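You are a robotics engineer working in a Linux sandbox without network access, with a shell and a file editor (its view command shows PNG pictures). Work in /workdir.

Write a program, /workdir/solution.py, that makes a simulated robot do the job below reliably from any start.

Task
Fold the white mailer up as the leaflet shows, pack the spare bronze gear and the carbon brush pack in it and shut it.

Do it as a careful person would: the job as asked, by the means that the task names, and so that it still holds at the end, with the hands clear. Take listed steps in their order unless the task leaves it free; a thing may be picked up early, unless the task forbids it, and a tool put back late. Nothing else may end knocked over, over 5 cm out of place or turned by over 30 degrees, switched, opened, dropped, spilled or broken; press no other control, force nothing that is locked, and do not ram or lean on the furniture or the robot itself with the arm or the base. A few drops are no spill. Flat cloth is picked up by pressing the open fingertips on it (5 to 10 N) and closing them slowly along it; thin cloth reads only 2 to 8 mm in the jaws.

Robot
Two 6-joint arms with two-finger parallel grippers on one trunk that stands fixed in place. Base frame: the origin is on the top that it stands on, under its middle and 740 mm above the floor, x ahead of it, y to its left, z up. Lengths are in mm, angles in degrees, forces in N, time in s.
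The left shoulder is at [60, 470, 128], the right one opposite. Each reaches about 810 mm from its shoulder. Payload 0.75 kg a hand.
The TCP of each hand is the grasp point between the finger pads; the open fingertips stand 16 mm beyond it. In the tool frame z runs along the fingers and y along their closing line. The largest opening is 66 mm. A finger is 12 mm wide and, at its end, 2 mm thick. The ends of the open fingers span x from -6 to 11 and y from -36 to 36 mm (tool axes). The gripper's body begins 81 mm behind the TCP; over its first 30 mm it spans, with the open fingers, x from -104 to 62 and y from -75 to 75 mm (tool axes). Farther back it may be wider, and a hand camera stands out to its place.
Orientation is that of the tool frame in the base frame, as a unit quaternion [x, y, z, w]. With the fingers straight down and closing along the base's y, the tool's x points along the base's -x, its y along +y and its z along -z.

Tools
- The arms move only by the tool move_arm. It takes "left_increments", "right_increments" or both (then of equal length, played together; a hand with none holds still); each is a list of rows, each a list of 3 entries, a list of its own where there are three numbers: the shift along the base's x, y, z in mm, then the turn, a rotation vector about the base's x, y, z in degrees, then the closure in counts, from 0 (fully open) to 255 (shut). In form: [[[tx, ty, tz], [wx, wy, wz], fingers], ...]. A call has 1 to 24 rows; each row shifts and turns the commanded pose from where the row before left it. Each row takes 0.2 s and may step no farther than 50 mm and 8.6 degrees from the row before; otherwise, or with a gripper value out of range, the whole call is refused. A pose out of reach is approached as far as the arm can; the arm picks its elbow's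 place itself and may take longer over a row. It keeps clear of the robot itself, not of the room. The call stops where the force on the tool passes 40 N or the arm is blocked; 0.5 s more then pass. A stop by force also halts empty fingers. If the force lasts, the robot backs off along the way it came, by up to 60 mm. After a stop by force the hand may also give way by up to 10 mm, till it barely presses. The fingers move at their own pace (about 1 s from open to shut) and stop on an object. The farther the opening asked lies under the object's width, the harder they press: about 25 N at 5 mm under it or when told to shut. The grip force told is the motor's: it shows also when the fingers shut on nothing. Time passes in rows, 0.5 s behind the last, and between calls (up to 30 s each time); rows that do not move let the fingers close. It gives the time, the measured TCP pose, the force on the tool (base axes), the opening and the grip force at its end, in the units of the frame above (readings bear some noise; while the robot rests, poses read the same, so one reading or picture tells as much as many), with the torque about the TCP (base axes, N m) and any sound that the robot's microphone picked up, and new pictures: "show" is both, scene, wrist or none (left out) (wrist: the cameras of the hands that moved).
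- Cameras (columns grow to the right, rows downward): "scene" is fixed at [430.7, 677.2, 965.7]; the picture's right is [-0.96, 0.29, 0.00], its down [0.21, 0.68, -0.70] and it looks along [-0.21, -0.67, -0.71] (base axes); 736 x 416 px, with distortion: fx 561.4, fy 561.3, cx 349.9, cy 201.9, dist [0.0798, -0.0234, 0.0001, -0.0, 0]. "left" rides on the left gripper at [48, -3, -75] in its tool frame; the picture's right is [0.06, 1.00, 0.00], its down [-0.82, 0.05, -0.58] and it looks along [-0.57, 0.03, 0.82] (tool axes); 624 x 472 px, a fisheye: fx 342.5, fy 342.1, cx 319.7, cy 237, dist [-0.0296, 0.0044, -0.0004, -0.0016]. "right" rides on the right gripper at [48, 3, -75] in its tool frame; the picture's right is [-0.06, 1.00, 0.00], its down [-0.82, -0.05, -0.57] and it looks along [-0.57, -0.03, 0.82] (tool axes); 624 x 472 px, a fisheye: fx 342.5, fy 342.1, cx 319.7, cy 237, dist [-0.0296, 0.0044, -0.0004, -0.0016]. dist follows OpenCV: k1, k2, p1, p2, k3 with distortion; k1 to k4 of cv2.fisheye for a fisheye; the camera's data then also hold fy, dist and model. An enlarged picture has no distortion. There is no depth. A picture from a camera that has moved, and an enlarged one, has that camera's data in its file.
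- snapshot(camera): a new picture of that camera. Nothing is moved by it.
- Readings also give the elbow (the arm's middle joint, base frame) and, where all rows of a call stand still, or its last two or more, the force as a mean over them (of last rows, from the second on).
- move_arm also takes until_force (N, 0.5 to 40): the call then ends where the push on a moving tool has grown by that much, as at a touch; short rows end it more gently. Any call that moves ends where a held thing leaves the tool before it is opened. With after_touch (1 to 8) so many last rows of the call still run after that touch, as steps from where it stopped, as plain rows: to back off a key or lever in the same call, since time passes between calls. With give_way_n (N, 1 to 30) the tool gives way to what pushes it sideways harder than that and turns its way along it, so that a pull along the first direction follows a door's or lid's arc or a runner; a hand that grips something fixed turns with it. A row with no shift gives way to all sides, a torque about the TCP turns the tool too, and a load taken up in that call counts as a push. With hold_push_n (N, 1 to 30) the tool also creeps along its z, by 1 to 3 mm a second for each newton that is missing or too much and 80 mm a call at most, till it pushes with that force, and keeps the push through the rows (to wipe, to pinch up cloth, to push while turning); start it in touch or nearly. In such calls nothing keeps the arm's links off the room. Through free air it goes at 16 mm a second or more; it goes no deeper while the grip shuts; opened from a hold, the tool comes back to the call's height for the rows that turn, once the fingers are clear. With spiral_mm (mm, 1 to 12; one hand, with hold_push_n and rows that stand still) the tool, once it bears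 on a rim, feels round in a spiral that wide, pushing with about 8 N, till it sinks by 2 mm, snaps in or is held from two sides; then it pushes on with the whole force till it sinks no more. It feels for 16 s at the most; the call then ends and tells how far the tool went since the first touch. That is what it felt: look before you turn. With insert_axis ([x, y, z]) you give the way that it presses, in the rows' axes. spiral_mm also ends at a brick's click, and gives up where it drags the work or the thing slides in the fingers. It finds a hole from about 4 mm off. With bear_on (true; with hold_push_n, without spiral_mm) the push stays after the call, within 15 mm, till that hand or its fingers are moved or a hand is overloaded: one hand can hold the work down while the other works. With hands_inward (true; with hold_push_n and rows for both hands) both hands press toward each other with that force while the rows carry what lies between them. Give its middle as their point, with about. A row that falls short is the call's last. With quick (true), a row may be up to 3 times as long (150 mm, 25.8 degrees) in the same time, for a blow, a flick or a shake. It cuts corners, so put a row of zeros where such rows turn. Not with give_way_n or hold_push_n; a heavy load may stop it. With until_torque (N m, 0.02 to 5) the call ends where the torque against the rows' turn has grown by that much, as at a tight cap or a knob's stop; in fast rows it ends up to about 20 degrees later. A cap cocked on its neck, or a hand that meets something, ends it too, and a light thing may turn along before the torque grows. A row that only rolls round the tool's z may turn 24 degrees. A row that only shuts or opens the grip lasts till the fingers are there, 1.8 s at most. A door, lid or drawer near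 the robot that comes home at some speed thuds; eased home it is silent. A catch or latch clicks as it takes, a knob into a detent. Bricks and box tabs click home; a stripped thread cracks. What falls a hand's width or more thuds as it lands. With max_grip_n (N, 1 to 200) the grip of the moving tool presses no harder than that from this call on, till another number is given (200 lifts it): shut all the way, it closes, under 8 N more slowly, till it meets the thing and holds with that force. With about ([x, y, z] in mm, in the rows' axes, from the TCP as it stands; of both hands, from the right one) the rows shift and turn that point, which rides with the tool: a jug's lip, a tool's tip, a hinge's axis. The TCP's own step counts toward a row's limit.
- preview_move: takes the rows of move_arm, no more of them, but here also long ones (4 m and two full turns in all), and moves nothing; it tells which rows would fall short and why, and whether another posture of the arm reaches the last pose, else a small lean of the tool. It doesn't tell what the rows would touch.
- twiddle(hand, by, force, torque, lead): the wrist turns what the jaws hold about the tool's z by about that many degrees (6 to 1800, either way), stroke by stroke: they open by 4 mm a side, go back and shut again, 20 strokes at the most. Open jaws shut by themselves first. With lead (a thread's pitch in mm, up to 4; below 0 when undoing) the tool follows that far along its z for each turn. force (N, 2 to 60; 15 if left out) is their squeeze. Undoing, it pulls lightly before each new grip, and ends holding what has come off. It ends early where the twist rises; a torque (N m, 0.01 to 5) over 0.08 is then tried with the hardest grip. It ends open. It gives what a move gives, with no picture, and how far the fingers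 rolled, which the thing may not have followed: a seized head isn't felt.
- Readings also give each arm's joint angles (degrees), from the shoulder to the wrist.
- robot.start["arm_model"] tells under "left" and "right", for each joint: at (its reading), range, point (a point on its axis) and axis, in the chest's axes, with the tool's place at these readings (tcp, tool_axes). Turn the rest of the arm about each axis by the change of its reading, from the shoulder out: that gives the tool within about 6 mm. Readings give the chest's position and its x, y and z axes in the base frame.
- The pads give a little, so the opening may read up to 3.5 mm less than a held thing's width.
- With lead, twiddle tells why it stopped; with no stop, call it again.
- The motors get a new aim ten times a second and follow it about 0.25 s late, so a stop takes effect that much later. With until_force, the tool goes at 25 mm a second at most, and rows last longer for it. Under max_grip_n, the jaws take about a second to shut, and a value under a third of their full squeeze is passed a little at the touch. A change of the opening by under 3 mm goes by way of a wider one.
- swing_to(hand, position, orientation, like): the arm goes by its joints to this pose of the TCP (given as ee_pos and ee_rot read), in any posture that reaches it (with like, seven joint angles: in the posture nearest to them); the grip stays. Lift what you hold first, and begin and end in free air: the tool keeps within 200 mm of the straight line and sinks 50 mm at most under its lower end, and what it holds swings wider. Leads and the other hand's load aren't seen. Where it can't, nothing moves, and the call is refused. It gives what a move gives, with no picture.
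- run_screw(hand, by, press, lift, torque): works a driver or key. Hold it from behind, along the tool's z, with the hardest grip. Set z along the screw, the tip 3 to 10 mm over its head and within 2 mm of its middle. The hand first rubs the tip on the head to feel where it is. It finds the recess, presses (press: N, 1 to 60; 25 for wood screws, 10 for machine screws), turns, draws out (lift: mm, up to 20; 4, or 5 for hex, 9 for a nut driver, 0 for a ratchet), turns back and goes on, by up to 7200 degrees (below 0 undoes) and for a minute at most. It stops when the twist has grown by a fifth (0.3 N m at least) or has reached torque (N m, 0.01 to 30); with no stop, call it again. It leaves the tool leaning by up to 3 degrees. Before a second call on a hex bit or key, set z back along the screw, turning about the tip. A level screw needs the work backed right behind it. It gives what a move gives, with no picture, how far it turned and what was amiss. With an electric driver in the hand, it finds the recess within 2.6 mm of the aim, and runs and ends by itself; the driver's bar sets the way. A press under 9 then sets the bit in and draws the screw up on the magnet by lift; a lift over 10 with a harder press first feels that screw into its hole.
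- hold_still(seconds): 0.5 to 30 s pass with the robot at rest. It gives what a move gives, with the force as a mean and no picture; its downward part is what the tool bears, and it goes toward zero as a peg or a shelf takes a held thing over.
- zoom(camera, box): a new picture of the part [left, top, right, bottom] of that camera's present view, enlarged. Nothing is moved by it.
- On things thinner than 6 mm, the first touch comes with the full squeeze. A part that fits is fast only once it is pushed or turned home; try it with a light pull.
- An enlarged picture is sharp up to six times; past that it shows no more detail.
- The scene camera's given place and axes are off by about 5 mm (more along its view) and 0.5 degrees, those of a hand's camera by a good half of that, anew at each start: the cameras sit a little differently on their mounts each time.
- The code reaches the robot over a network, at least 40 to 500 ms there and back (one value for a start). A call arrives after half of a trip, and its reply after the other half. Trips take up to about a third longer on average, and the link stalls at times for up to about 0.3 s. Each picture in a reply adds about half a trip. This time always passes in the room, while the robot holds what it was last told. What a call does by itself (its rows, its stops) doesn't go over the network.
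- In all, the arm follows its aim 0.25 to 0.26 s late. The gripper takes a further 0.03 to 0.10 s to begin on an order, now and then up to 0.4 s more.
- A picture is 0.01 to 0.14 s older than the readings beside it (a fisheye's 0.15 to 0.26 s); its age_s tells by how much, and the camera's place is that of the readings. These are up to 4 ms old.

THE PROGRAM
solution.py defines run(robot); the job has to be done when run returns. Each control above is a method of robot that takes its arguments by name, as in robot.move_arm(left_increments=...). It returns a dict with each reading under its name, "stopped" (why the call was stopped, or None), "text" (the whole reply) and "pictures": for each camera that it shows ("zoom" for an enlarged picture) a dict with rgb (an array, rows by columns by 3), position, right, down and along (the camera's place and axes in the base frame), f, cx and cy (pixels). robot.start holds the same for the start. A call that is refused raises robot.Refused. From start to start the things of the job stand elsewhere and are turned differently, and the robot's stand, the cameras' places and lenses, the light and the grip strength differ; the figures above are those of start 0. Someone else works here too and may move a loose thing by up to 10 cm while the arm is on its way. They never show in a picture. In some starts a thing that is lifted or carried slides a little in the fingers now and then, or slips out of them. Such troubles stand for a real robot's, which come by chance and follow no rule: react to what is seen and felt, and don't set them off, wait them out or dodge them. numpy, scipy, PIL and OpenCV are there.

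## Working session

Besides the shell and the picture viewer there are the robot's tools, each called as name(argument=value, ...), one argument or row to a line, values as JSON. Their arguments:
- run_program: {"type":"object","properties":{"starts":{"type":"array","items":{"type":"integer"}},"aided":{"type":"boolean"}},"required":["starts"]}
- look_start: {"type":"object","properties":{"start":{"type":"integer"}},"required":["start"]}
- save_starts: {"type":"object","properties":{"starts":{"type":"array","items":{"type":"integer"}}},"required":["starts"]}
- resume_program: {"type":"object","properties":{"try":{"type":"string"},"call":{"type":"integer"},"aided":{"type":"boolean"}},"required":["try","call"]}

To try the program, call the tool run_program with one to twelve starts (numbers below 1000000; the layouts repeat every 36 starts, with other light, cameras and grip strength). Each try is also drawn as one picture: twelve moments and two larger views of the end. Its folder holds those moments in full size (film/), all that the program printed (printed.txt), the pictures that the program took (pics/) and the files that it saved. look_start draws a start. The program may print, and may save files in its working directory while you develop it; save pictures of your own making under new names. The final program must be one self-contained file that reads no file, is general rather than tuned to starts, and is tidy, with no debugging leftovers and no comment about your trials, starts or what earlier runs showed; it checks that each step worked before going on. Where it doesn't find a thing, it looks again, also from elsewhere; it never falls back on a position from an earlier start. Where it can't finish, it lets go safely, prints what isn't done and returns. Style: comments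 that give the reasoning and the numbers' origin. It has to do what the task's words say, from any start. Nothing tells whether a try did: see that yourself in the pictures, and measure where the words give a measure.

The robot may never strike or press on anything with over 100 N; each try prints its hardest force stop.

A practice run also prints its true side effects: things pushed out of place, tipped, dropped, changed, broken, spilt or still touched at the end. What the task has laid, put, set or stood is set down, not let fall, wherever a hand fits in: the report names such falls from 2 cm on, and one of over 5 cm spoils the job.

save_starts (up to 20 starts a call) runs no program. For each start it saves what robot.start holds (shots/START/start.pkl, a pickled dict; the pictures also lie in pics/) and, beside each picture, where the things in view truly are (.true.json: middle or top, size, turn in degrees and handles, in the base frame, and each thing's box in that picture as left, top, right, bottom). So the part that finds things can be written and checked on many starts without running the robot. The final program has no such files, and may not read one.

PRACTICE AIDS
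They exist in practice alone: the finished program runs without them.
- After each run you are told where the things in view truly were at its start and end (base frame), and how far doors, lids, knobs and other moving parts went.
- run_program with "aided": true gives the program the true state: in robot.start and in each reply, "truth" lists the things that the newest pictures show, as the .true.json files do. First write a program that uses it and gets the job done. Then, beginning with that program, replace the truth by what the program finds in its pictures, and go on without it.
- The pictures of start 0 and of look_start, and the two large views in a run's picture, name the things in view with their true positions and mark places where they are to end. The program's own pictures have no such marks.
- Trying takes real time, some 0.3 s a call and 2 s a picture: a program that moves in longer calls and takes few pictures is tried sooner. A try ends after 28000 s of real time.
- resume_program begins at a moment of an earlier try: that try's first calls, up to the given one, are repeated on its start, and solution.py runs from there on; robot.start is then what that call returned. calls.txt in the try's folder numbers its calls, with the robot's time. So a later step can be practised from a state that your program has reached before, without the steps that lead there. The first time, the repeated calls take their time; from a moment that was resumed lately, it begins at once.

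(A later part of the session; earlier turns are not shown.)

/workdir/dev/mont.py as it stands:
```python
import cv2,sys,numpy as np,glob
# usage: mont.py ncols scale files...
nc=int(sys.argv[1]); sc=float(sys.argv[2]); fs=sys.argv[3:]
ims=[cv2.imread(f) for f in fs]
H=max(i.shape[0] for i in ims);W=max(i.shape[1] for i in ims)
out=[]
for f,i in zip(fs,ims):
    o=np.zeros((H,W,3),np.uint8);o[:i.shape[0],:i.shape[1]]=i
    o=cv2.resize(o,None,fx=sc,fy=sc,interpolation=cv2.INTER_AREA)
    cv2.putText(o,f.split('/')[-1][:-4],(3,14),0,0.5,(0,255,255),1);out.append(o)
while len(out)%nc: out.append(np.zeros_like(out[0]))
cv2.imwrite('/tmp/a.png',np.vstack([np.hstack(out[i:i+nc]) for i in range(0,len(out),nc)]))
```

```bash
cd /workdir && cat src/70_walls.py src/75_hems.py
```

```text
# ---------------------------------------------------------------- front and back wall, ears
def look_over(rig, height=110):
    """Both hands look at the mailer from beside its ends."""
    rig.move(**{hand: Aim((170 * s, 0, height), leaning(hand, 20, 0, 90), OPEN) for hand, s in SIDE.items()})
    return rig.look(*HANDS)


def drag(rig, x, y, slack=4.0):
    """Slide the blank to this place, with its lid toward the robot, under a fingertip at each end."""
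    for _ in range(5):
        start = rig.tracker.x[PLACE].copy()
        way = np.array([x, y, np.pi / 2]) - start
        if abs(way[0]) < slack and abs(way[1]) < 10 and abs(way[2]) < np.radians(2):
            return
        aims = {hand: pressing((170 * s, 20), leaning(hand, 15, 0, 90), 7) for hand, s in SIDE.items()}
        rig.move(**{hand: a[0] for hand, a in aims.items()})
        rig.move(step=5, **{hand: a[1:] for hand, a in aims.items()})
        before = [rig.local(hand)[0] for hand in HANDS]
        paths = {}
        for hand, a in aims.items():
            path = paths[hand] = [a[2].moved(*rig.tracker.frame(start + t * way)) for t in np.linspace(0, 1, 7)]
            for aim, last in zip(path[1:], path):
                aim.force += 0.35 * 7 * unit(aim.tip - last.tip + 1e-6)     # the table's friction
        rig.move(step=12, frame=BASE, **paths)
        after = [rig.arms[hand].pose()[0] for hand in HANDS]
        yaw = np.arctan2(*(after[0] - after[1])[1::-1]) - np.arctan2(*(before[0] - before[1])[1::-1])
        middle = np.mean(after, 0) - turn(EZ, yaw) @ np.mean(before, 0)
        rig.tracker.put(middle[0], middle[1], yaw, 4, 1.5)
        for hand in HANDS:
            rig.goal[hand].tip[:2] = rig.arms[hand].pose()[0][:2]
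        lift(rig, 30, *HANDS)
        look_over(rig)
    raise Trouble('the blank could not be slid into place')


def raise_front_wall(rig):
    """Bend the front wall over as far as it goes; it springs back to nearly upright."""
    steep, shallow = leaning('right', 15, -90, 0), pointing(spin(EX, 33) @ (-sind(12), 0, cosd(12)), -EX)
    holder = leaning('left', 33, 0, -90)
    wall = Flap('front', (-42, -106.2), (0, 1), 57.2, 2.6)
    rig.move(right=lower_finger((-42, -112, 30), steep), left=[Aim((100, 20, 80), leaning('left', 25, 0, 0), SHUT), Aim((15, 33, 30), holder)])
    hold_down(rig, 'left', (15, 33), holder, 15)
    get_under(rig, 'right', wall, steep, shallow)
    rig.move(right=wall.sweep(shallow, (45, 10), *[(a, 12) for a in (60, 75, 90, 110, 130)]), step=14, touch=HANDS)
    wall.stiffness = 2.0
    rig.move(right=wall.sweep(shallow, (145, 12), (160, 12), (170, 12)), step=8, touch=HANDS)
    rig.move(right=wall.path(shallow, *[(a, 12) for a in (150, 125, 100, 75, 60)], (60, -25)), step=25)
    rig.tracker.expect(5, **{'front': 77, 'front ear+': -18, 'front ear-': -18})
    rig.tracker.may_have_slid(2, 1)
    lift(rig, 90, *HANDS)
    rig.move(left=Aim((150, 0, 100), leaning('left', 25, 0, 0), OPEN))


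def raise_back_wall(rig):
    """The back wall has no free edge: lift it by the lid's wing, then press on it from behind."""
    holder = leaning('left', 33, 0, 90)
    steep, shallow = leaning('right', 15, 0, 90), pointing(spin(EX, 18) @ (-sind(33), 0, cosd(33)), EY)
    wing = Flap('wing-', (-120, 162), (1, 0), 48.4, 0.8)
    rig.move(left=Aim((70, 150, 90), holder, SHUT), right=lower_finger((-124, 162, 60), steep))
    hold_down(rig, 'left', (50, 162), holder, 15)
    get_under(rig, 'right', wing, steep, shallow)

    rig.move(step=8, touch=HANDS, right=[by_finger(on_panel('wing-', (u, 162, 0), **{'wing-': a}), shallow, w, -EX)
                                        for u, a, w in ((-110, 40, 55), (-107, 48, 35))] + [at_wing(0, 14)])
    rig.grip('right', SHUT)
    checkpoint(rig, 'w')  # DEV
    swing_lid(rig)


def at_wing(back, opening=0.0, out=0.0):
    """The right hand at its wing, leaning outward; the wing's own crease makes up the difference."""
    along = -spin(EX, 0.6 * max(0, back - 100)) @ leaning('right', 42, -25, 0)[:, 2]
    bend = np.degrees(np.arctan2(along @ spin(EX, back) @ EZ, -along[0]))
    R, t = panel_poses({'back': back, 'wing-': bend})['wing-']
    return Aim(R @ (-106, 162, CARD / 2) + t + out * along, tool_axes(-along, R[:, 2]), closure(opening))


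def behind_wall(back, u=-60, off=1.0, push=0.0):
    """The right hand's shut fingertips behind the back wall, with the hand kept behind the lid."""
    lean, toward, v = (np.interp(back, (60, 100, 125, 150), values)
                       for values in ((64, 48, 30, 14), (48, 68, 80, 90), (128, 116, 97, 96)))
    R = pointing(-leaning('right', lean, toward, 0)[:, 2], -EX)
    return Aim(on_panel('back', (u, v, -off), back=back), R, SHUT, push * spin(EX, back) @ EZ)


def swing_lid(rig):
    holder = leaning('left', 33, 0, 90)
    lift(rig, 25, 'left')
    rig.move(left=Aim((62, -20, 30), holder))
    hold_down(rig, 'left', (62, -20), holder, 15)
    rig.move(step=18, touch=HANDS, right=[at_wing(a) for a in (*range(10, 101, 10), 85, 70, 55, 47)])
    rig.ease('right')
    lift(rig, 40, 'left')
    holder = leaning('left', 30, 0, 0)
    rig.move(left=[Aim((140, 0, 50), leaning('left', 33, 0, 80)), Aim((185, 14, 35), holder, closure(50))])
    hold_down(rig, 'left', (185, 14), holder, 16, closure(50))
    rig.move(step=18, touch=HANDS, right=[at_wing(a) for a in range(55, 146, 10)])
    rig.move(step=25, right=[at_wing(a) for a in (130, 115, 100, 85, 70)] + [at_wing(70, 30), at_wing(70, 45, 50)])
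    rig.tracker.expect(6, **{'back': 67, 'wing-': 15})
    rig.tracker.expect(4, lid=0)
    rig.tracker.may_have_slid(3, 1.5)
    checkpoint(rig, 'v')  # DEV
    rig.move(right=[Aim((-190, 70, 130), leaning('right', 15, 0, 90)), Aim((-190, 80, 110), leaning('right', 15, 90, 10), OPEN)])
    rig.look('right')
    rig.move(right=[behind_wall(110, -190, 50), behind_wall(80, -180, 30), behind_wall(60, -160, 10), behind_wall(60, -60, 10)])
    rig.move(step=10, touch=HANDS, right=[behind_wall(a, push=min(1.5, (a - 60) / 30)) for a in range(65, 136, 10)])
    checkpoint(rig, 'u')  # DEV
    rig.move(step=6, touch=HANDS, right=[behind_wall(a, push=f) for a, f in ((143, 4), (149, 10), (153, 19))])
    rig.move(step=15, right=[behind_wall(a) for a in (148, 135, 120, 105, 90, 75)] + [behind_wall(72, -170, 15)])
    rig.tracker.expect(5, **{'back': 77, 'back ear+': -11, 'back ear-': -11})
    rig.tracker.may_have_slid(3, 2)
    rig.move(right=[behind_wall(110, -190, 50), Aim((-190, 80, 110), leaning('right', 15, 90, 10))])
    lift(rig, 90, 'left')


def hold_far_end(rig, hand):
    """Hold the blank by its flat end flap, out of the other hand's way; two fingertips keep it from turning."""
    R, at = leaning(hand, 35, 0, 0), (115 * SIDE[hand], -3)
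    rig.move(**{hand: Aim(flat(at, 0) - 70 * R[:, 2], R, closure(54))})
    hold_down(rig, hand, at, R, 15, closure(54))


def at_ear(hand, wall, wall_angle, angle, off=4.0, out=35.0, up=9.0, push=False):
    """Shut fingertips low on an ear's outer face: pushed higher up, it would tip its wall instead of folding."""
    s, ear = SIDE[hand], wall + ' ear' + SIGN[hand]
    tilts = ((40, 32), (-25, -5), (90, 90)) if wall == 'front' else ((45, 38), (-10, -45), (10, 60))
    hand_axes = leaning(hand, *(np.interp(angle, (30, 150), values) for values in tilts))
    R, t = panel_poses({wall: wall_angle, ear: angle})[ear]
    point = R @ (s * (80 + out), (49 + up) * (1 if wall == 'back' else -1), -off) + t
    return Aim(point, hand_axes, SHUT, push * R[:, 2] * 1.3 * bending(max(angle, 0)) / out)


def fold_ear(rig, hand, wall):
    """Sweep an ear nearly against its wall; it springs back to a little short of square."""
    ear = wall + ' ear' + SIGN[hand]
    w, e = (rig.tracker.angles()[name] for name in (wall, ear))
    start = at_ear(hand, wall, w, e, off=34 if wall == 'back' else 22, up=14)
    away = SIDE[hand] * 35 * EX
    rig.move(**{hand: [Aim(start.tip + away + 40 * EZ, start.R, SHUT), Aim(start.tip + away, start.R)]})
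    rig.move(step=12, **{hand: start})
    rig.move(step=10, touch=HANDS, **{hand: [at_ear(hand, wall, w + 2, a, push=True) for a in np.linspace(e, 150 if wall == 'back' else 164, 12)]})
    back = [at_ear(hand, wall, w, a) for a in (125, 100, 75, 55)]
    rig.move(step=20, **{hand: back + [Aim(back[-1].tip + away + 30 * EZ, back[-1].R)]})
    rig.tracker.expect(7, **{ear: 85})
    rig.tracker.expect(5, **{wall: w - 7})
    rig.tracker.may_have_slid(2, 1)


def on_ear(hand, wall, wall_angle, angle, above=0.0, push=0.0):
    """A shut, slanting finger laid across the top edge of a folded ear."""
    ear, back = wall + ' ear' + SIGN[hand], 1 if wall == 'back' else -1
    edge = on_panel(ear, (110 * SIDE[hand], 96.5 * back, CARD / 2), **{wall: wall_angle, ear: angle})
    R = leaning(hand, 52, -20, -13)
    return Aim(edge + 18 * R[:, 2] - 11.5 * R[:, 0] + above * EZ, R, SHUT, -push * EZ)


def stand_wall(rig, hand, wall):
    """Folding an ear tips its wall outward; pressed down, the ear draws the wall up again."""
    w, e = (rig.tracker.angles()[name] for name in (wall, wall + ' ear' + SIGN[hand]))
    over = on_ear(hand, wall, w, e, 15)
    rig.move(**{hand: [Aim(over.tip - 45 * over.R[:, 2] - 15 * EZ, over.R, SHUT), over]})
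    rig.move(step=5, touch=HANDS, **{hand: [on_ear(hand, wall, w, e, 0, 2), on_ear(hand, wall, 82, 93, 0, 3), on_ear(hand, wall, 94, 98, 0, 3)]})
    rig.move(step=12, **{hand: [on_ear(hand, wall, 90, 98, 8), on_ear(hand, wall, 85, e, 20)]})
    rig.tracker.expect(4, **{wall: 78})


def on_ears(hand, wall_angle, angle, above=0.0, push=0.0):
    """Slanting fingers laid across the top edges of both folded ears at the hand's end."""
    ear = 'back ear' + SIGN[hand]
    edge = on_panel(ear, (114 * SIDE[hand], 94.2, CARD / 2), **{'back': wall_angle, ear: angle})
    R = leaning(hand, 57, 0, 0)
    return Aim(edge * [1, 0, 1] + 17 * R[:, 2] - 11.3 * R[:, 0] + above * EZ, R, closure(min(66, 2 * edge[1] - 10)), -push * EZ)


def brace_walls(rig, hand):
    """Pressed down and drawn together, the ears pull both walls upright, and their tips hold the blank down."""
    w = min(rig.tracker.angles()[name] for name in ('front', 'back'))
    over = on_ears(hand, w, 86, 15)
    rig.move(**{hand: [Aim(over.tip - 45 * over.R[:, 2] - 15 * EZ, over.R, over.grip), over]})
    rig.move(step=4, touch=HANDS, **{hand: [on_ears(hand, w, 86, 0, 4)] + [on_ears(hand, a, 90, 0, 6) for a in np.linspace(w, 92, 5)]
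                                     + [on_ears(hand, 92, 90, 0, 12)]})


# ---------------------------------------------------------------- side walls
class Hem:
    """One side wall (outer wall, narrow top, inner wall with its tab) and the hand that rolls it over."""
    V = -20         # this far toward the front, the hand's small camera stays clear of the standing lid

    def __init__(self, rig, hand):
        self.rig, self.hand, self.s = rig, hand, SIDE[hand]
        self.names = [part + SIGN[hand] for part in ('outer', 'top', 'inner')]

    def axes(self, lean):
        return leaning(self.hand, lean, 0, 90)

    def point(self, angles, along, z=CARD / 2):
        """The point of the inner wall that lies this far from its crease."""
        return on_panel(self.names[2], (self.s * (148.1 + along), self.V, z), **dict(zip(self.names, angles)))

    def move(self, step, *aims, **more):
        return self.rig.move(step=step, touch=HANDS, **{self.hand: list(aims)}, **more)

    def held(self, *angles, strut=0.0):
        """The inner wall between the jaws, pushed along the outer wall toward the floor's crease."""
        push = strut * np.array([-self.s * cosd(angles[0]), 0, -sind(angles[0])])
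        return Aim(self.point(angles, 13), self.axes(90 - sum(angles)), SHUT, push)

    def grasp(self):
        get_under(self.rig, self.hand, Flap(self.names[2], (202.7 * self.s, self.V), (-self.s, 0), 57, 1.0), self.axes(15), self.axes(33))
        R = self.axes(35)
        self.move(10, *[by_finger(self.point((o, 3, i), along, 0), R, opening, self.s * EX)
                        for o, i, along, opening in ((6, 38, 44, 66), (9, 42, 35, 52), (10, 42, 24, 38), (10, 42, 14, 24))])
        self.move(4, Aim(self.point((12, 3, 40), 13), R, closure(14)))
        self.rig.grip(self.hand, SHUT)

    def reach(self):
        """How far the fingertips are from the floor's crease."""
        return np.linalg.norm((self.rig.local(self.hand)[0] - (83.3 * self.s, 0, CARD / 2))[::2])

    def break_top(self):
        """Left to itself, the inner crease takes all the bend. Pushed end-on, the narrow top buckles instead."""
        self.move(12, self.held(35, 5, 40), self.held(65, 3, 25), self.held(96, 0, 10))
        checkpoint(self.rig, 'g')  # DEV
        self.move(12, self.held(65, 8, 40), self.held(45, 12, 60, strut=3))
        self.move(6, self.held(45, 14, 62, strut=7))
        start = self.reach()
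        for newton in (11, 13, 15, 16.5, 18):
            self.move(3, self.held(45, 20, 58, strut=newton))
            log('   r', round(self.reach() - start, 1))  # DEV
            if self.reach() < start - 10.5:
                break
        checkpoint(self.rig, 'h')  # DEV
        self.move(12, self.held(45, 85, -5), self.held(45, 65, 0))
        R, point = self.axes(-18), self.point((45, 65, 0), 13)
        self.rig.move(step=20, **{self.hand: [Aim(point - back * R[:, 2], R, closure(opening))
                                              for back, opening in ((0, 25), (20, 50), (55, 62))]})

    def outer(self, u, z, opening, lean):
        return by_finger(np.array([self.s * u, self.V, z]), self.axes(lean), opening, self.s * EX)

    def astride(self, height, top, inner, along):
        """One fingertip on the upright outer wall, the other on the back of the inner wall."""
        a, b = np.array([85.3 * self.s, self.V, height]), self.point((90, top, inner), along, -.5)
        lean = np.degrees(np.arctan2(b[2] - a[2], abs(b[0] - a[0])))
        return Aim((a + b) / 2, self.axes(lean), closure(np.linalg.norm(b - a)))

    def roll(self):
        """The outer finger stands the wall up while the inner one rolls the inner wall over the ears and down."""
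        self.rig.move(step=25, **{self.hand: [self.outer(175, 95, 62, 20), self.outer(185, 45, 62, 33)]})
        self.move(10, self.outer(160, 45, 62, 33), self.outer(118, 44, 49, 33))
        self.move(10, self.outer(100, 44, 47, 33), self.outer(85.3, 44, 47, 31))
        self.move(7, self.astride(40, 70, 45, 36))
        self.move(7, self.astride(30, 78, 58, 40))
        checkpoint(self.rig, 'o')  # DEV
        self.move(7, self.astride(17, 86, 72, 47))
        checkpoint(self.rig, 'p')  # DEV
        self.move(4, Aim((77.5 * self.s, self.V, 13), self.axes(0), closure(17)))
        self.move(4, Aim((80 * self.s, self.V, 12), self.axes(0), closure(10)))
```

```bash
cd /workdir && cat src/40_tracker.py src/20_mailer.py; cat dev/debug.py dev/common.py | head -220
```

```text
# ---------------------------------------------------------------- seeing
# One Kalman filter holds the mailer's place (x, y, yaw), its creases, both arms' calibration and the
# scene camera's error. Every picture is matched against the mailer's cut edges.
PLACE = slice(0, 3)
CREASES = slice(3, 3 + len(HINGES))
ARM_STATE = {'left': slice(19, 35), 'right': slice(35, 51)}
SCENE_STATE = slice(51, 57)
STATES = 57


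def finger_rim():
    """Points and directions along three edges of each open finger, as its own camera sees them (tool frame)."""
    edges = np.array([[(15.3, 47.3, -14.9), (8.85, 35.3, 15.1)], [(8.85, 32.8, 15.1), (-.6, 32.8, 15.1)],
                      [(-.6, 32.8, 15.1), (-10.7, 35.4, -14.9)]])
    t = np.linspace(.12, .88, 8)[:, None]
    points = [(a + t * (b - a)) * [1, s, 1] for s in (1, -1) for a, b in edges]
    ways = [np.tile(s * unit(b - a) * [1, s, 1], (len(t), 1)) for s in (1, -1) for a, b in edges]
    return np.vstack(points), np.vstack(ways)


RIM, RIM_WAY = finger_rim()


class Tracker:
    def __init__(self, arms):
        self.arms = arms
        self.x = np.zeros(STATES)
        spread = np.zeros(STATES)
        for hand in HANDS:
            self.x[ARM_STATE[hand]], spread[ARM_STATE[hand]] = ARM_MEAN, ARM_SPREAD
        spread[SCENE_STATE] = np.r_[[6.0] * 3, np.radians([0.5] * 3)]
        self.P = np.diag(spread ** 2)
        self.loosen(CREASES, 1e-3)

    def loosen(self, index, spread):
        """Forget what is known of some states, down to this spread."""
        index = np.arange(STATES)[index]
        self.P[index, :] = self.P[:, index] = 0
        self.P[index, index] = np.square(spread)

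    def put(self, x, y, yaw, mm, degrees):
        self.x[PLACE] = x, y, yaw
        self.loosen(PLACE, [mm, mm, np.radians(degrees)])

    def may_have_slid(self, mm, degrees):
        self.P[PLACE, PLACE] += np.diag(np.square([mm, mm, np.radians(degrees)]))

    def expect(self, spread, **angles):
        for name, angle in angles.items():
            i = CREASES.start + HINGES.index(name)
            self.x[i] = angle
            self.loosen([i], spread)

    def frame(self, x=None):
        x = self.x if x is None else x
        return turn(EZ, x[2]), np.array([x[0], x[1], 0.0])

    def angles(self, x=None):
        return dict(zip(HINGES, (self.x if x is None else x)[CREASES]))

    def camera_pose(self, cam, source, x=None):
        """True pose of a picture's camera; states beyond the filter's own are this picture's joint play."""
        x = self.x if x is None else x
        if source == 'scene':
            return cam.p + x[SCENE_STATE][:3], exp_rot(x[SCENE_STATE][3:]) @ cam.R
        arm, c = self.arms[source], x[ARM_STATE[source]]
        play = x[STATES:] if len(x) > STATES else 0.0
        p0, R0 = arm.forward(cam.q)[:2]
        p, R = arm.forward(cam.q + arm.error(cam.q, c) + play)[:2]
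        return p + R @ (R0.T @ (cam.p - p0) + c[10:13]), R @ exp_rot(c[13:]) @ R0.T @ cam.R

    def camera_twists(self, cam, source, x):
        """Shift (about the origin) and turn of the camera for a unit change of each state."""
        out = np.zeros((len(x), 6))
        p = self.camera_pose(cam, source, x)[0]
        if source == 'scene':
            mount, first = np.eye(3), SCENE_STATE.start
        else:
            arm, first = self.arms[source], ARM_STATE[source].start
            _, mount, _, axes, points = arm.forward(cam.q + arm.error(cam.q, x[ARM_STATE[source]]))
            joints = np.c_[np.cross(points, axes), axes]
            out[first:first + 6] = out[STATES:] = joints
            out[first + 6:first + 10] = (joints * arm.load(cam.q)[:, None])[1:5]
            first += 10
        out[first:first + 3, :3] = mount.T
        out[first + 3:first + 6] = np.c_[np.cross(p, mount.T), mount.T]
        return out

    def edges(self, x, eye):
        """The cut edges that can be seen from a point: places, tangents, outward normals, state Jacobians."""
        M, origin = self.frame(x)
        poses = {n: (M @ R, M @ t + origin) for n, (R, t) in panel_poses(self.angles(x)).items()}
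        points, normals, faces, owner = [], [], [], []
        for i, (name, (R, t)) in enumerate(poses.items()):
            e = CUT_EDGES[name]
            height = CARD if (R.T @ (eye - t))[2] > CARD / 2 else 0.0       # of the face toward the camera
            points.append(np.c_[e[:, :2], np.full(len(e), height)] @ R.T + t)
            normals.append(e[:, 2:] @ R[:, :2].T)
            faces.append(np.tile(R[:, 2], (len(e), 1)))
            owner += [i] * len(e)
        points, normals, faces, owner = np.vstack(points), np.vstack(normals), np.vstack(faces), np.array(owner)
        ray = eye - points
        seen = np.abs((ray * faces).sum(1)) > 0.15 * np.linalg.norm(ray, axis=1)
        for i, (name, (R, t)) in enumerate(poses.items()):
            local, to_eye = (points - t) @ R, ray @ R
            along = (CARD / 2 - local[:, 2]) / np.where(np.abs(to_eye[:, 2]) < 1e-6, 1e-6, to_eye[:, 2])
            hit = local[:, :2] + along[:, None] * to_eye[:, :2]
            seen &= ~((owner != i) & (along > 0) & (along < 1) & (sample(*panel_mask(name, hit)) > 0))
        J = np.zeros((len(points), 3, CREASES.stop))
        J[:, 0, 0] = J[:, 1, 1] = 1
        J[:, :, 2] = np.cross(EZ, points - origin)
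        for i, name in enumerate(PANELS):
            while name != 'floor':
                parent, at, axis = PANELS[name][:3]
                R, t = poses[name]
                J[owner == i, :, CREASES.start + HINGES.index(name)] = np.radians(
                    np.cross(R @ axis, points[owner == i] - R @ at - t))
                name = parent
        return points[seen], np.cross(normals, faces)[seen], normals[seen], J[seen]

    def linearise(self, cam, source, x):
        """Pixel places and pixel normals of the visible edges, and how the states shift them along these."""
        pose = self.camera_pose(cam, source, x)
        points, tangents, normals, J = self.edges(x, pose[0])
        px = cam.project(points, pose)
        D = np.stack([cam.project(points + .1 * e, pose) - px for e in np.eye(3)], -1) / .1
        across = np.einsum('nij,nj->ni', D, tangents)[:, ::-1] * [1, -1]
        across /= np.linalg.norm(across, axis=1, keepdims=True) + 1e-9
        g = np.einsum('ni,nij->nj', across, D)
        sense = np.sign((g * normals).sum(1))[:, None]
        across, g = across * sense, g * sense
        H = -np.c_[g, np.cross(points, g)] @ self.camera_twists(cam, source, x).T
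        H[:, :CREASES.stop] = np.einsum('nj,njk->nk', g, J)
        inside = (px > 0).all(1) & (px < cam.rgb.shape[1::-1]).all(1) & ((points - pose[0]) @ pose[1][:, 2] > 15)
        return px[inside], across[inside], H[inside]

    def match(self, cam, source, seed=0):
        """Fit the states to one picture. Returns (edge points that agree, edge points in view, x, P)."""
        light, clear = edge_images(cam.rgb)
        x0, P0 = self.x, self.P
        if source != 'scene':
            x0 = np.r_[x0, np.zeros(6)]
            P0 = np.block([[P0, np.zeros((STATES, 6))], [np.zeros((6, STATES)), np.diag(JOINT_PLAY ** 2)]])
        values, vectors = np.linalg.eigh(P0 / np.outer(*[np.sqrt(np.diag(P0))] * 2))
        root = np.sqrt(np.diag(P0))[:, None] * vectors * np.sqrt(np.maximum(values, 0))
        # y is the change of the states in units of their spread, so its prior is the unit normal.
        y, rng = np.zeros(len(x0)), np.random.default_rng(seed)
        px, across, H = self.linearise(cam, source, x0)
        if len(px) < 15:
            return 0, 0, self.x, self.P
        reach = 2.5 * np.percentile(np.linalg.norm(H @ root, axis=1), 90)
        while reach > 8:
            # Too unsure for nearest-edge matching: try many likely states against the blurred picture.
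            G = H @ root
            _, size, modes = np.linalg.svd(G, full_matrices=False)
            size = size[:8] / np.sqrt(len(px))
            tries = rng.normal(size=(2500, len(size))) * np.minimum(1.2, reach / 2.5 / size) @ modes[:len(size)]
            tries[0] = 0
            s = np.arange(-int(2 * reach), int(2 * reach) + 1.0)
            gain = step_profiles(cv2.GaussianBlur(light, (0, 0), reach / 14), clear, px, across, s, reach / 8)
            shift = np.clip(np.rint(tries @ G.T - s[0]), 0, len(s) - 1).astype(int)
            score = np.clip(gain, -.1, .3)[np.arange(len(px)), shift].sum(1) - .3 * ((y + tries) ** 2).sum(1)
            y = y + tries[np.argmax(score)]
            px, across, H = self.linearise(cam, source, x0 + root @ y)
            if len(px) < 15:
                return 0, 0, self.x, self.P
            reach *= 0.55
        for reach in (8, 6, 4, 3, 2):
            s = np.arange(-reach - 1, reach + 1.1, .5)
            gain = step_profiles(light, clear, px, across, s, .5) * np.exp(-.5 * (s / reach) ** 2)
            k, i = gain[:, 1:-1].argmax(1) + 1, np.arange(len(px))
            a, b, c = gain[i, k - 1], gain[i, k], gain[i, k + 1]
            offset = s[k] + .25 * np.clip((a - c) / (a - 2 * b + c - 1e-9), -2, 2)
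            in_view = sample(clear, px) > .9
            found = in_view & (b > .04)
            G, r, step = (H @ root)[found], offset[found], np.zeros(len(y))
            for _ in range(6):
                # Neighbouring points err together, so each counts as good to 1.5 px only.
                w = 1 / (1 + ((r - G @ step) / (.15 * reach + .2)) ** 2) / 1.5 ** 2
                A = G.T @ (G * w[:, None]) + np.eye(len(y))
                step = np.linalg.solve(A, G.T @ (w * r) - y)
            y = y + step
            agree = int((np.abs(r - G @ step) < 1).sum())
            if reach > 2:
                px, across, H = self.linearise(cam, source, x0 + root @ y)
                if len(px) < 15:
                    return 0, 0, self.x, self.P
        P = root @ np.linalg.solve(A, root.T)
        return agree, int(in_view.sum()), (x0 + root @ y)[:STATES], P[:STATES, :STATES]

    def see_fingers(self, cam, hand):
        """The open fingers' outline shows how the camera truly sits on the hand."""
        p, R = self.arms[hand].forward(cam.q)[:2]
        pose = R.T @ (cam.p - p), R.T @ cam.R
        light = np.log(cv2.GaussianBlur(cam.rgb.max(2).astype(np.float32), (0, 0), .8) + 15)
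        across = (cam.project(RIM + .1 * RIM_WAY, pose) - cam.project(RIM, pose))[:, ::-1] * [1, -1]
        across /= np.linalg.norm(across, axis=1, keepdims=True)
        shift = np.zeros(3)
        for count, mm, half in ((9, 1.0, 3.0), (4, .25, 1.5), (4, .08, 1.0)):
            tries = shift + mm * (np.indices([2 * count + 1] * 3).reshape(3, -1).T - count)
            px = cam.project(RIM - tries[:, None], pose)
            score = np.clip(sample(light, px - half * across) - sample(light, px + half * across), -.3, .8).mean(1)
            shift = tries[score.argmax()]
        if score.max() < 0.25:
            return False
        H = np.zeros((3, STATES))
        H[:, ARM_STATE[hand].stop - 6:ARM_STATE[hand].stop] = np.c_[np.eye(3), -skew(TIP - pose[0])]
        gain = self.P @ H.T @ np.linalg.inv(H @ self.P @ H.T + 0.3 ** 2 * np.eye(3))
        self.accept(self.x + gain @ (shift - H @ self.x), self.P - gain @ H @ self.P)
        log(hand, 'fingers', shift, score.max())  # DEV
        return True

    def accept(self, x, P):
        self.x, self.P = x, (P + P.T) / 2 + 1e-12 * np.eye(STATES)
        for hand in HANDS:
            self.arms[hand].calibration = x[ARM_STATE[hand]]

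    def update(self, cam, source, share=0.6):
        """Take a picture in if enough of the edges in view agree with it."""
        agree, in_view, x, P = max((self.match(cam, source, seed) for seed in range(2)), key=lambda m: m[0])
        good = agree >= max(15, share * in_view)
        if good:
            self.accept(x, P)
        debug_match(self, cam, source, agree, in_view, good, x)  # DEV
        return good


MASK_ORIGIN = np.array([-215.0, -115.0])    # a corner beyond the flat blank; the masks have 1 px per mm
MASKS = {}
for _name, _panel in PANELS.items():
    MASKS[_name] = cv2.fillPoly(np.zeros((376, 431), np.uint8), [np.rint(_panel[3] - MASK_ORIGIN).astype(np.int32)], 1)


def panel_mask(name, points):
    return MASKS[name], points - MASK_ORIGIN


def edge_images(rgb):
    """The weakest colour channel (only white card is bright in it), and where the black robot isn't."""
    light = rgb.min(2).astype(np.float32)
    dark = (rgb.max(2) < 0.3 * np.percentile(light, 97)).astype(np.uint8)
    dark = cv2.dilate(cv2.morphologyEx(dark, cv2.MORPH_OPEN, np.ones((9, 9))), np.ones((7, 7)))
    clear = np.zeros_like(light)
    clear[3:-3, 3:-3] = 1 - dark[3:-3, 3:-3]
    return np.log(cv2.GaussianBlur(light, (0, 0), 0.7) + 20), clear


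def step_profiles(light, clear, px, across, s, half):
    """How much the picture darkens outward, at offsets s along each edge point's normal."""
    inner = px[:, None] + (s - half)[None, :, None] * across[:, None]
    outer = px[:, None] + (s + half)[None, :, None] * across[:, None]
    return (sample(light, inner) - sample(light, outer)) * sample(clear, inner) * sample(clear, outer)


# ---------------------------------------------------------------- the mailer
# Mailer frame: origin under the floor's middle, u along the long side, v toward the lid, z up.
# The outline was measured on rectified pictures of the flat blank (mm).
CARD = 3.0


def make_panels():
    """name -> (parent, point on the crease, crease axis, outline, indices of the outline's sides that are no cut)."""
    def flip(points, su, sv=1):
        return [(su * u, sv * v) for u, v in points]

    notch = [(10.6, -106.2), (9, -100.7), (4.5, -96.5)]
    corner = [(66.8, 200.7), (66.8, 230.5), (65.2, 238), (60.6, 244.8), (53.5, 249.4), (46, 251)]
    ear = [(80, 52), (120.3, 52), (124.3, 56), (124.3, 88), (99.6, 102.8), (80, 104)]
    wing = [(72, 109), (80, 110), (88, 113.5), (95, 118), (103.8, 126.3), (112, 136.5), (120, 149), (120, 176),
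            (72, 193.6)]
    panels = {
        'floor': (None, (0, 0), (1, 0), [(83.3, 49), (-83.3, 49), (-83.3, -49), (83.3, -49)], (0, 1, 2, 3)),
        'front': ('floor', (0, -49), (-1, 0), [(80, -49), (-80, -49), (-80, -106.2)] + flip(notch, -1)
                  + [(0, -95.5)] + notch[::-1] + [(80, -106.2)], (0, 1, 10)),
        'back': ('floor', (0, 49), (1, 0), [(79.7, 49), (79.7, 107), (-79.7, 107), (-79.7, 49)], (0, 1, 2, 3)),
        'lid': ('back', (0, 107), (1, 0), [(72, 107), (72, 200.7), (-72, 200.7), (-72, 107)], (0, 1, 2, 3)),
        'flap': ('lid', (0, 200.7), (1, 0), corner + flip(corner, -1)[::-1], (11,)),
    }
    for s, k in ((1, '+'), (-1, '-')):
        axis = (0, -s)
        panels.update({
            'front ear' + k: ('front', (80 * s, 0), axis, flip(ear, s, -1), (5,)),
            'back ear' + k: ('back', (80 * s, 0), axis, flip(ear, s), (5,)),
            'outer' + k: ('floor', (83.3 * s, 0), axis,
                          flip([(83.3, 50), (83.3, -50), (141.3, -50), (141.3, 50)], s), (0, 2)),
            'top' + k: ('outer' + k, (141.3 * s, 0), axis,
                        flip([(141.3, 45.7), (141.3, -45.7), (148.1, -45.4), (148.1, 45.4)], s), (0, 2)),
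            'inner' + k: ('top' + k, (148.1 * s, 0), axis,
                          flip([(148.1, 45.4), (148.1, -45.4), (202.7, -42.7), (202.7, -11), (202.7, 11),
                                (202.7, 42.7)], s), (0, 3)),
            'wing' + k: ('lid', (71.6 * s, 0), axis, flip(wing, s), (8,)),
        })
    return {name: (parent, np.array([*at, CARD / 2]), np.array([*axis, 0.0]), np.array(outline, float), joined)
            for name, (parent, at, axis, outline, joined) in panels.items()}


PANELS = make_panels()
HINGES = list(PANELS)[1:]
SLOTS = [np.array([(73.9 * s, 10.9), (78.4 * s, 10.9), (78.4 * s, -10.9), (73.9 * s, -10.9)]) for s in (1, -1)]


def panel_poses(angles):
    """name -> (R, t) that carries a point of the flat blank to its place at these crease angles (degrees)."""
    poses = {'floor': (np.eye(3), np.zeros(3))}
    for name in HINGES:
        parent, at, axis = PANELS[name][:3]
        Rp, tp = poses[parent]
        R = spin(axis, angles.get(name, 0.0))
        poses[name] = (Rp @ R, Rp @ (at - R @ at) + tp)
    return poses


def outline_samples(outline, skip=(), hole=False, gap=4.0):
    """Rows (u, v, outward normal) every few mm along an outline."""
    after = np.roll(outline, -1, 0)
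    sense = np.sign(np.sum(outline[:, 0] * after[:, 1] - outline[:, 1] * after[:, 0])) * (-1 if hole else 1)
    rows = []
    for i, (a, b) in enumerate(zip(outline, after)):
        length = np.linalg.norm(b - a)
        if i not in skip and length >= gap:
            n = int(length / gap)
            rows += [[*(a + (b - a) * (k + .5) / n), sense * (b - a)[1] / length, -sense * (b - a)[0] / length]
                     for k in range(n)]
    return np.array(rows).reshape(-1, 4)


CUT_EDGES = {name: outline_samples(panel[3], panel[4]) for name, panel in PANELS.items()}
CUT_EDGES['floor'] = np.vstack([outline_samples(slot, hole=True) for slot in SLOTS])


# ---------------------------------------------------------------- DEV harness
import pickle, os, traceback, time
T0 = time.time()
np.set_printoptions(precision=1, suppress=True, linewidth=170)
DBG = dict(calls=0, truth={}, fresh=set(), n=0)
def log(*a):
    with open('log.txt', 'a') as f: print(*a, file=f)
SHORT = {'front wall': 'front', 'back wall': 'back', 'lid': 'lid', 'tuck flap': 'flap'}
for _k, _s in (('right', '+'), ('left', '-')):
    SHORT.update({_k + ' front ear': 'front ear' + _s, _k + ' back ear': 'back ear' + _s, _k + ' outer wall': 'outer' + _s,
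                  _k + ' wall top': 'top' + _s, _k + ' inner wall': 'inner' + _s, _k + ' lid wing': 'wing' + _s})
def abbr(n): return n.replace('front ear', 'fe').replace('back ear', 'be').replace('outer', 'o').replace('inner', 'i').replace('top', 't').replace('wing', 'w')
def debug_call(rig, tool):
    DBG['calls'] += 1; DBG['clock'] = rig.reply.get('clock', DBG.get('clock'))
    DBG['fresh'] = set()
    for t in rig.reply.get('truth', []):
        DBG['truth'][t['name']] = t; DBG['fresh'].add(t['name'])
    for l in rig.reply['text'].split('\n'):
        if not l.startswith(('clock', 'left_', 'right_', 'chest', 'left joints', 'right joints', 'stops so far')) and 'times; it has' not in l and l.strip() not in ('', 'taken') and not l.startswith('taken'):
            log('   !', l[:200])
def truth_line():
    o = []
    for n in DBG['truth']:
        t = DBG['truth'][n]
        if n not in DBG['fresh']: continue
        if n == 'white mailer':
            m = f"M({t['centre'][0]:.0f},{t['centre'][1]:.0f},{t['centre'][2]:.0f}) y{t['yaw']:.0f} t{t['tilt']}"
            if m != DBG.get('m'): DBG['m'] = m; o.insert(0, m)
        elif 'now' in t and abs(t['now'] - DBG.setdefault('told', {}).get(n, 0)) > .9: DBG['told'][n] = t['now']; o.append(f"{abbr(SHORT[n[13:]])}={t['now']:.0f}")
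    return ' '.join(o)
def debug_move(rig, paths):
    M, c = rig.tracker.frame(); o = f"#{DBG['calls']} {DBG['clock']:.0f}s/{time.time() - T0:.0f}"
    for h in paths:
        a = rig.arms[h]
        o += f" {h[0].upper()}{rig.local(h)[0]} e{M.T @ (a.pose()[0] - rig.goal[h].tip)} F{np.round(M.T @ a.force).astype(int)}" + (f" w{a.width}" if 0.3 < a.width < 65 else '') + (f' q{np.degrees(a.q[3:]).astype(int)}' if a.q[4] < .3 else '')
    log(o, '|', truth_line())
    with open('rec.pkl', 'ab') as f:
        pickle.dump({h: (a.q, a.command, a.force, a.side, DBG['calls']) for h, a in rig.arms.items() if h in paths}, f)
def debug_match(tr, cam, source, agree, in_view, good, x):
    sd = np.sqrt(np.diag(tr.P))
    log(f"#{DBG['calls']} match {source} {agree}/{in_view} {'ok' if good else 'BAD'} ({x[0]:.1f},{x[1]:.1f}) y{np.degrees(x[2]):.1f} sd{sd[:2]}",
        ' '.join(f'{abbr(n)}={a:.0f}~{s:.0f}' for n, a, s in zip(HINGES, x[CREASES], sd[CREASES]) if abs(a) > 3), '|', truth_line())
    im = cv2.resize(cam.rgb[:, :, ::-1], None, fx=1, fy=1)
    px = tr.linearise(cam, source, np.r_[x, np.zeros(6)] if source != 'scene' else x)[0]
    for p in px: cv2.circle(im, (int(p[0] * 16), int(p[1] * 16)), 14, (0, 0, 255), -1, cv2.LINE_AA, 4)
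    cv2.imwrite(f"m{DBG['calls']:03d}_{source}.jpg", im)
def checkpoint(rig, name):
    r, rep = rig.robot, rig.reply; rig.robot = rig.reply = None
    st = dict(rig.__dict__); st['arms'] = {h: a.__dict__ for h, a in rig.arms.items()}; st['goal'] = {h: (g.tip, g.R, g.grip, g.force) for h, g in rig.goal.items()}; st['tracker'] = {k: v for k, v in rig.tracker.__dict__.items() if k != 'arms'}
    pickle.dump((st, DBG), open(f'ck_{name}.pkl', 'wb')); rig.robot, rig.reply = r, rep
    log(f"== checkpoint {name} call {DBG['calls']}")
def restore(robot, path):
    st, d = pickle.load(open(path, 'rb')); DBG.update(d); DBG['told'] = {}; DBG['m'] = ''
    rig = Rig.__new__(Rig); rig.__dict__.update(st); rig.robot, rig.reply = robot, robot.start
    rig.goal = {h: Aim(*(g if len(g) > 2 else (*g, 0))) for h, g in st['goal'].items()}
    rig.arms = {}
    for h in HANDS:
        a = rig.arms[h] = Arm.__new__(Arm); a.__dict__.update(st['arms'][h])
    rig.tracker = Tracker.__new__(Tracker); rig.tracker.__dict__.update(st['tracker']); rig.tracker.arms = rig.arms
    return rig
def truth_place(rig, mm=1., deg=.5):
    t = DBG['truth']['white mailer']; rig.tracker.put(t['centre'][0], t['centre'][1], np.radians(t['yaw']), mm, deg)
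def see(rig, *src, w=170, at=(0, 30, 30)):
    """pictures for me: zoom on the mailer, hand cameras"""
    for s in src or ('zoom',):
        if s == 'zoom':
            if 'scene' not in DBG: DBG['scene'] = rig.call('snapshot', camera='scene')['pictures']['scene']
            c = Camera(DBG['scene']); M, o = rig.tracker.frame(); P = o + M @ np.array(at, float)
            x, y = c.project(P); r = w * 1.5 * c.f[0] / np.linalg.norm(P - c.p)
            rig.call('zoom', camera='scene', box=[int(max(0, x - r)), int(max(0, y - r * .565)), int(min(736, x + r)), int(min(416, y + r * .565))])
        else: rig.call('snapshot', camera=s)
        log(f"#{DBG['calls']} see {s} |", truth_line())
def guarded(f):
    def run(robot):
        for t in robot.start.get('truth', []): DBG['truth'][t['name']] = t
        try: f(robot)
        except Exception: log(traceback.format_exc()[-900:]); print('EXC')
    return run
def lean(side, deg, roll=0, swing=0):
    R = tool_axes([-side * sind(deg), 0, -cosd(deg)], [0, -side, 0])
    return spin(EX, swing) @ R @ spin(EZ, roll)
def calibrate(rig):
    for h in HANDS:
        cam = Camera(rig.robot.start['pictures'][h]); cam.q = rig.arms[h].q.copy(); rig.tracker.see_fingers(cam, h)
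    views = [(70, 10, 150, 0, 0, 0), (120, -20, 110, 25, 70, 0), (130, 20, 100, 30, -70, 0), (110, -60, 90, 15, 0, 20), (160, 0, 70, 25, 0, 0)]
    for u, v, z, ln, roll, sw in views:
        rig.move(**{h: Aim((s * max(u, 115), v, z), lean(s, ln, roll * s, sw), OPEN) for h, s in (('left', 1), ('right', -1))})
        rig.look('left', 'right')
    rig.look('scene')
    for h in HANDS:
        c = rig.arms[h].calibration; log(h, np.degrees(c[:10]), c[10:13], np.degrees(c[13:]))
def now(n): return DBG['truth'].get('white mailer ' + n, {'now': None})['now']
def A(n): return now(n) or 0
def sync(rig, spread=2):
    rig.tracker.expect(spread, **{SHORT[n[13:]]: t['now'] for n, t in DBG['truth'].items() if 'now' in t and n[13:] in SHORT})
```

```bash
cd /workdir && ls runs/062_start32/pics | tail -8; python3 dev/mont.py 2 1 runs/062_start32/pics/229_zoom.png runs/062_start32/pics/238_zoom.png; cat src/30_arm.py; cat dev/last.sh
```

```text
198_right.json
198_right.png
207_right.json
207_right.png
229_zoom.json
229_zoom.png
238_zoom.json
238_zoom.png


# ---------------------------------------------------------------- the arms
JOINTS = [0, 1, 3, 4, 5, 6]                 # of the seven readings; the third joint is fixed
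TIP = np.array([2.5, 0.0, 14.5])            # middle of the fingertips in the tool frame, pads pressed in
# Measured on slow to-and-fro moves: a joint trails its command by its dead band, and sags with its load.
DEAD_BAND = np.radians([0.2, 0.2, 0.43, 0.2, 0.22, 0.22])
BAND_GROWTH = np.radians([0.0, 0.1, 0.0, 0.0, 0.0, 0.0])          # per N m
SAG = np.radians([0.0, -0.14, -0.14, -0.7, -0.1, 0.0])          # per N m
STIFFNESS = np.array([43, 265, 227, 25, 45, 15])               # N m per radian
# An arm's calibration: joint zero errors (6), bending per N m at joints 2 to 5 (4), camera mount (3 + 3).
ARM_MEAN = np.r_[np.zeros(6), np.radians([0, -0.3, 0.1, 0.3]), np.zeros(6)]
ARM_SPREAD = np.r_[np.radians([1, 1.5, 1.5, 2.5, 2, 2.5]), np.radians([.08, .12, .4, .3]), [2.5] * 3,
                   np.radians([.25] * 3)]
JOINT_PLAY = np.radians([0.07, 0.07, 0.1, 0.15, 0.15, 0.15])    # what the calibration leaves unexplained


class Arm:
    """Kinematics of one arm, with what is known of its errors and of its commanded pose."""

    def __init__(self, start, hand):
        model = start['arm_model'][hand]
        chest = np.array(start['chest position'], float)
        self.hand = hand
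        self.at = np.radians(np.array(model['at'])[JOINTS])
        self.limits = np.radians(np.array(model['range'])[JOINTS])
        self.points = np.array(model['point'])[JOINTS] + chest
        self.axes = np.array([unit(a) for a in np.array(model['axis'])[JOINTS]])
        self.tcp = np.array(model['tcp']) + chest
        self.tool = Rotation.from_matrix(np.array(model['tool_axes']).T).as_matrix()
        self.calibration = ARM_MEAN.copy()
        self.read(start)
        self.command = self.forward(self.q + SAG * self.load(self.q))[:2]
        self.aim = self.q.copy()            # joint angles last asked for
        self.side = np.zeros(6)             # which edge of its dead band each joint stands on
        self.grip = self.trimmed = 0

    def read(self, reply):
        # The pose is told more finely than the joint angles, so the angles are refined from it.
        q = np.radians(np.array(reply[self.hand + '_joint angles'])[JOINTS])
        p = np.array(reply[self.hand + '_ee_pos'], float)
        R = Rotation.from_quat(reply[self.hand + '_ee_rot']).as_matrix()
        p0, R0, J = self.forward(q)[:3]
        J = J * np.array([1, 1, 1, 150, 150, 150])[:, None]
        self.q = q + np.linalg.solve(J.T @ J + 2500 * np.eye(6), J.T @ np.r_[p - p0, 150 * log_rot(R @ R0.T)])
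        self.reading = (p, R)
        self.width = reply[self.hand + '_width']
        self.force = np.array(reply[self.hand + '_force'], float)

    def forward(self, q):
        """TCP, tool axes, Jacobian, joint axes and joint points at these angles."""
        R, t, axes, points = np.eye(3), np.zeros(3), np.empty((6, 3)), np.empty((6, 3))
        for i in range(6):
            axes[i], points[i] = R @ self.axes[i], R @ self.points[i] + t
            R = R @ turn(self.axes[i], q[i] - self.at[i])
            t = points[i] - R @ self.points[i]
        p = R @ self.tcp + t
        return p, R @ self.tool, np.vstack([np.cross(axes, p - points).T, axes.T]), axes, points

    def load(self, q):
        """Gravity torque on each joint (N m), from rough link masses."""
        p, R, _, axes, at = self.forward(q)
        mass = np.array([0, 0.8, 0.32, 0.41, 0.12, 0.6])
        centre = np.array([at[0], .3 * at[1] + .7 * at[2], .5 * (at[2] + at[3]), .3 * at[3] + .7 * at[4], at[5],
                           p + R @ [-15, 0, -85]])
        beyond = np.cumsum(mass[::-1])[::-1]
        lever = np.cumsum((mass[:, None] * centre)[::-1], 0)[::-1] - beyond[:, None] * at
        return -9.81e-3 * (lever[:, 1] * axes[:, 0] - lever[:, 0] * axes[:, 1])

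    def error(self, q, calibration=None):
        """True joint angles less the motors' readings."""
        c = self.calibration if calibration is None else calibration
        return c[:6] + np.r_[0, c[6:10], 0] * self.load(q)

    def pose(self, q=None):
        """True place of the fingertips' middle and true tool axes."""
        q = self.q if q is None else q
        p, R = self.forward(q + self.error(q))[:2]
        return p + R @ TIP, R

    def solve(self, tip, R, q):
        """Motor angles near q that truly put the fingertips there; None where out of reach."""
        p, error = tip - R @ TIP, self.error(q)
        q = q.copy()
        for i in range(40):
            p0, R0, J = self.forward(q + error)[:3]
            J = J * np.array([1, 1, 1, 200, 200, 200])[:, None]
            miss = np.r_[p - p0, 200 * log_rot(R @ R0.T)]
            if i > 1 and np.abs(miss).max() < 0.05:
                inside = np.all(q > self.limits[:, 0] + .02) and np.all(q < self.limits[:, 1] - .02)
                return q if inside else None
            step = np.linalg.solve(J.T @ J + 4 * np.eye(6), J.T @ miss)
            q += step * min(1.0, 0.3 / (np.abs(step).max() + 1e-12))
            if i % 4 == 0:
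                error = self.error(q)
        return None

    def posture(self, tip, R, wrist):
        """Motor angles for a pose with the wrist bent down (+1) or up (-1), whatever the present ones."""
        toward = tip - 200 * R[:, 2] - self.points[0]
        for roll in (0, 1.5, -1.5):
            for twist in (0, 1.5, -1.5):
                q = self.solve(tip, R, np.array([np.arctan2(toward[1], toward[0]), .2, 2, roll, wrist, twist]))
                if q is not None and q[4] * wrist > 0:
                    return q
        return None

    def give(self, q, force):
        """How far the joints must be sent beyond q for the fingertips to push with that force."""
        _, R, J = self.forward(q)[:3]
        return (J[:3] + np.cross(J[3:].T, R @ TIP).T).T @ force * 1e-3 / STIFFNESS

    def lead(self, q):
        load = self.load(q)
        return (DEAD_BAND + BAND_GROWTH * np.abs(load)) * self.side + SAG * load

    def row(self, q, grip):
        """The row of move_arm that brings the motors to q: the command leads by the dead band and the sag."""
        self.side = np.clip(self.side + (q - self.aim) / np.radians(0.08), -1, 1)
        self.aim, self.grip = q, grip
        p, R = self.forward(q + self.lead(q))[:2]
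        shift, twist = p - self.command[0], np.degrees(log_rot(R @ self.command[1].T))
        share = min(1.0, 49.5 / (np.linalg.norm(shift) + 1e-9), 8.5 / (np.linalg.norm(twist) + 1e-9))
        self.command = (self.command[0] + share * shift, exp_rot(share * np.radians(twist)) @ self.command[1])
        return [(share * shift).tolist(), (share * twist).tolist(), int(round(grip))]

    def restart(self, hanging):
        """After a stop. A hand that rests on nothing has sagged below its new command by the time it is read."""
        self.command = self.forward(self.q + SAG * self.load(self.q))[:2] if hanging else self.reading
        self.aim, self.side, self.trimmed = self.q.copy(), np.zeros(6), 0

    def trim(self, gain):
        """In free air the readings tell where the command lies; it is never told."""
        p, R = self.forward(self.q + self.lead(self.q))[:2]
        p0, R0 = self.command
        if self.trimmed > 2 and np.linalg.norm(p - p0) > 5:
            return                          # it has met something
        self.trimmed += 1
        self.command = (p0 + gain * (p - p0), exp_rot(gain * log_rot(R @ R0.T)) @ R0)
        self.aim = self.q.copy()
#!/bin/bash
# last.sh [n lines] : tail of newest run's log
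d=$(ls -td /workdir/runs/*/ | head -1); echo $d $(date +%T); tail -n ${1:-40} $d/log.txt | cut -c1-${2:-230}
```

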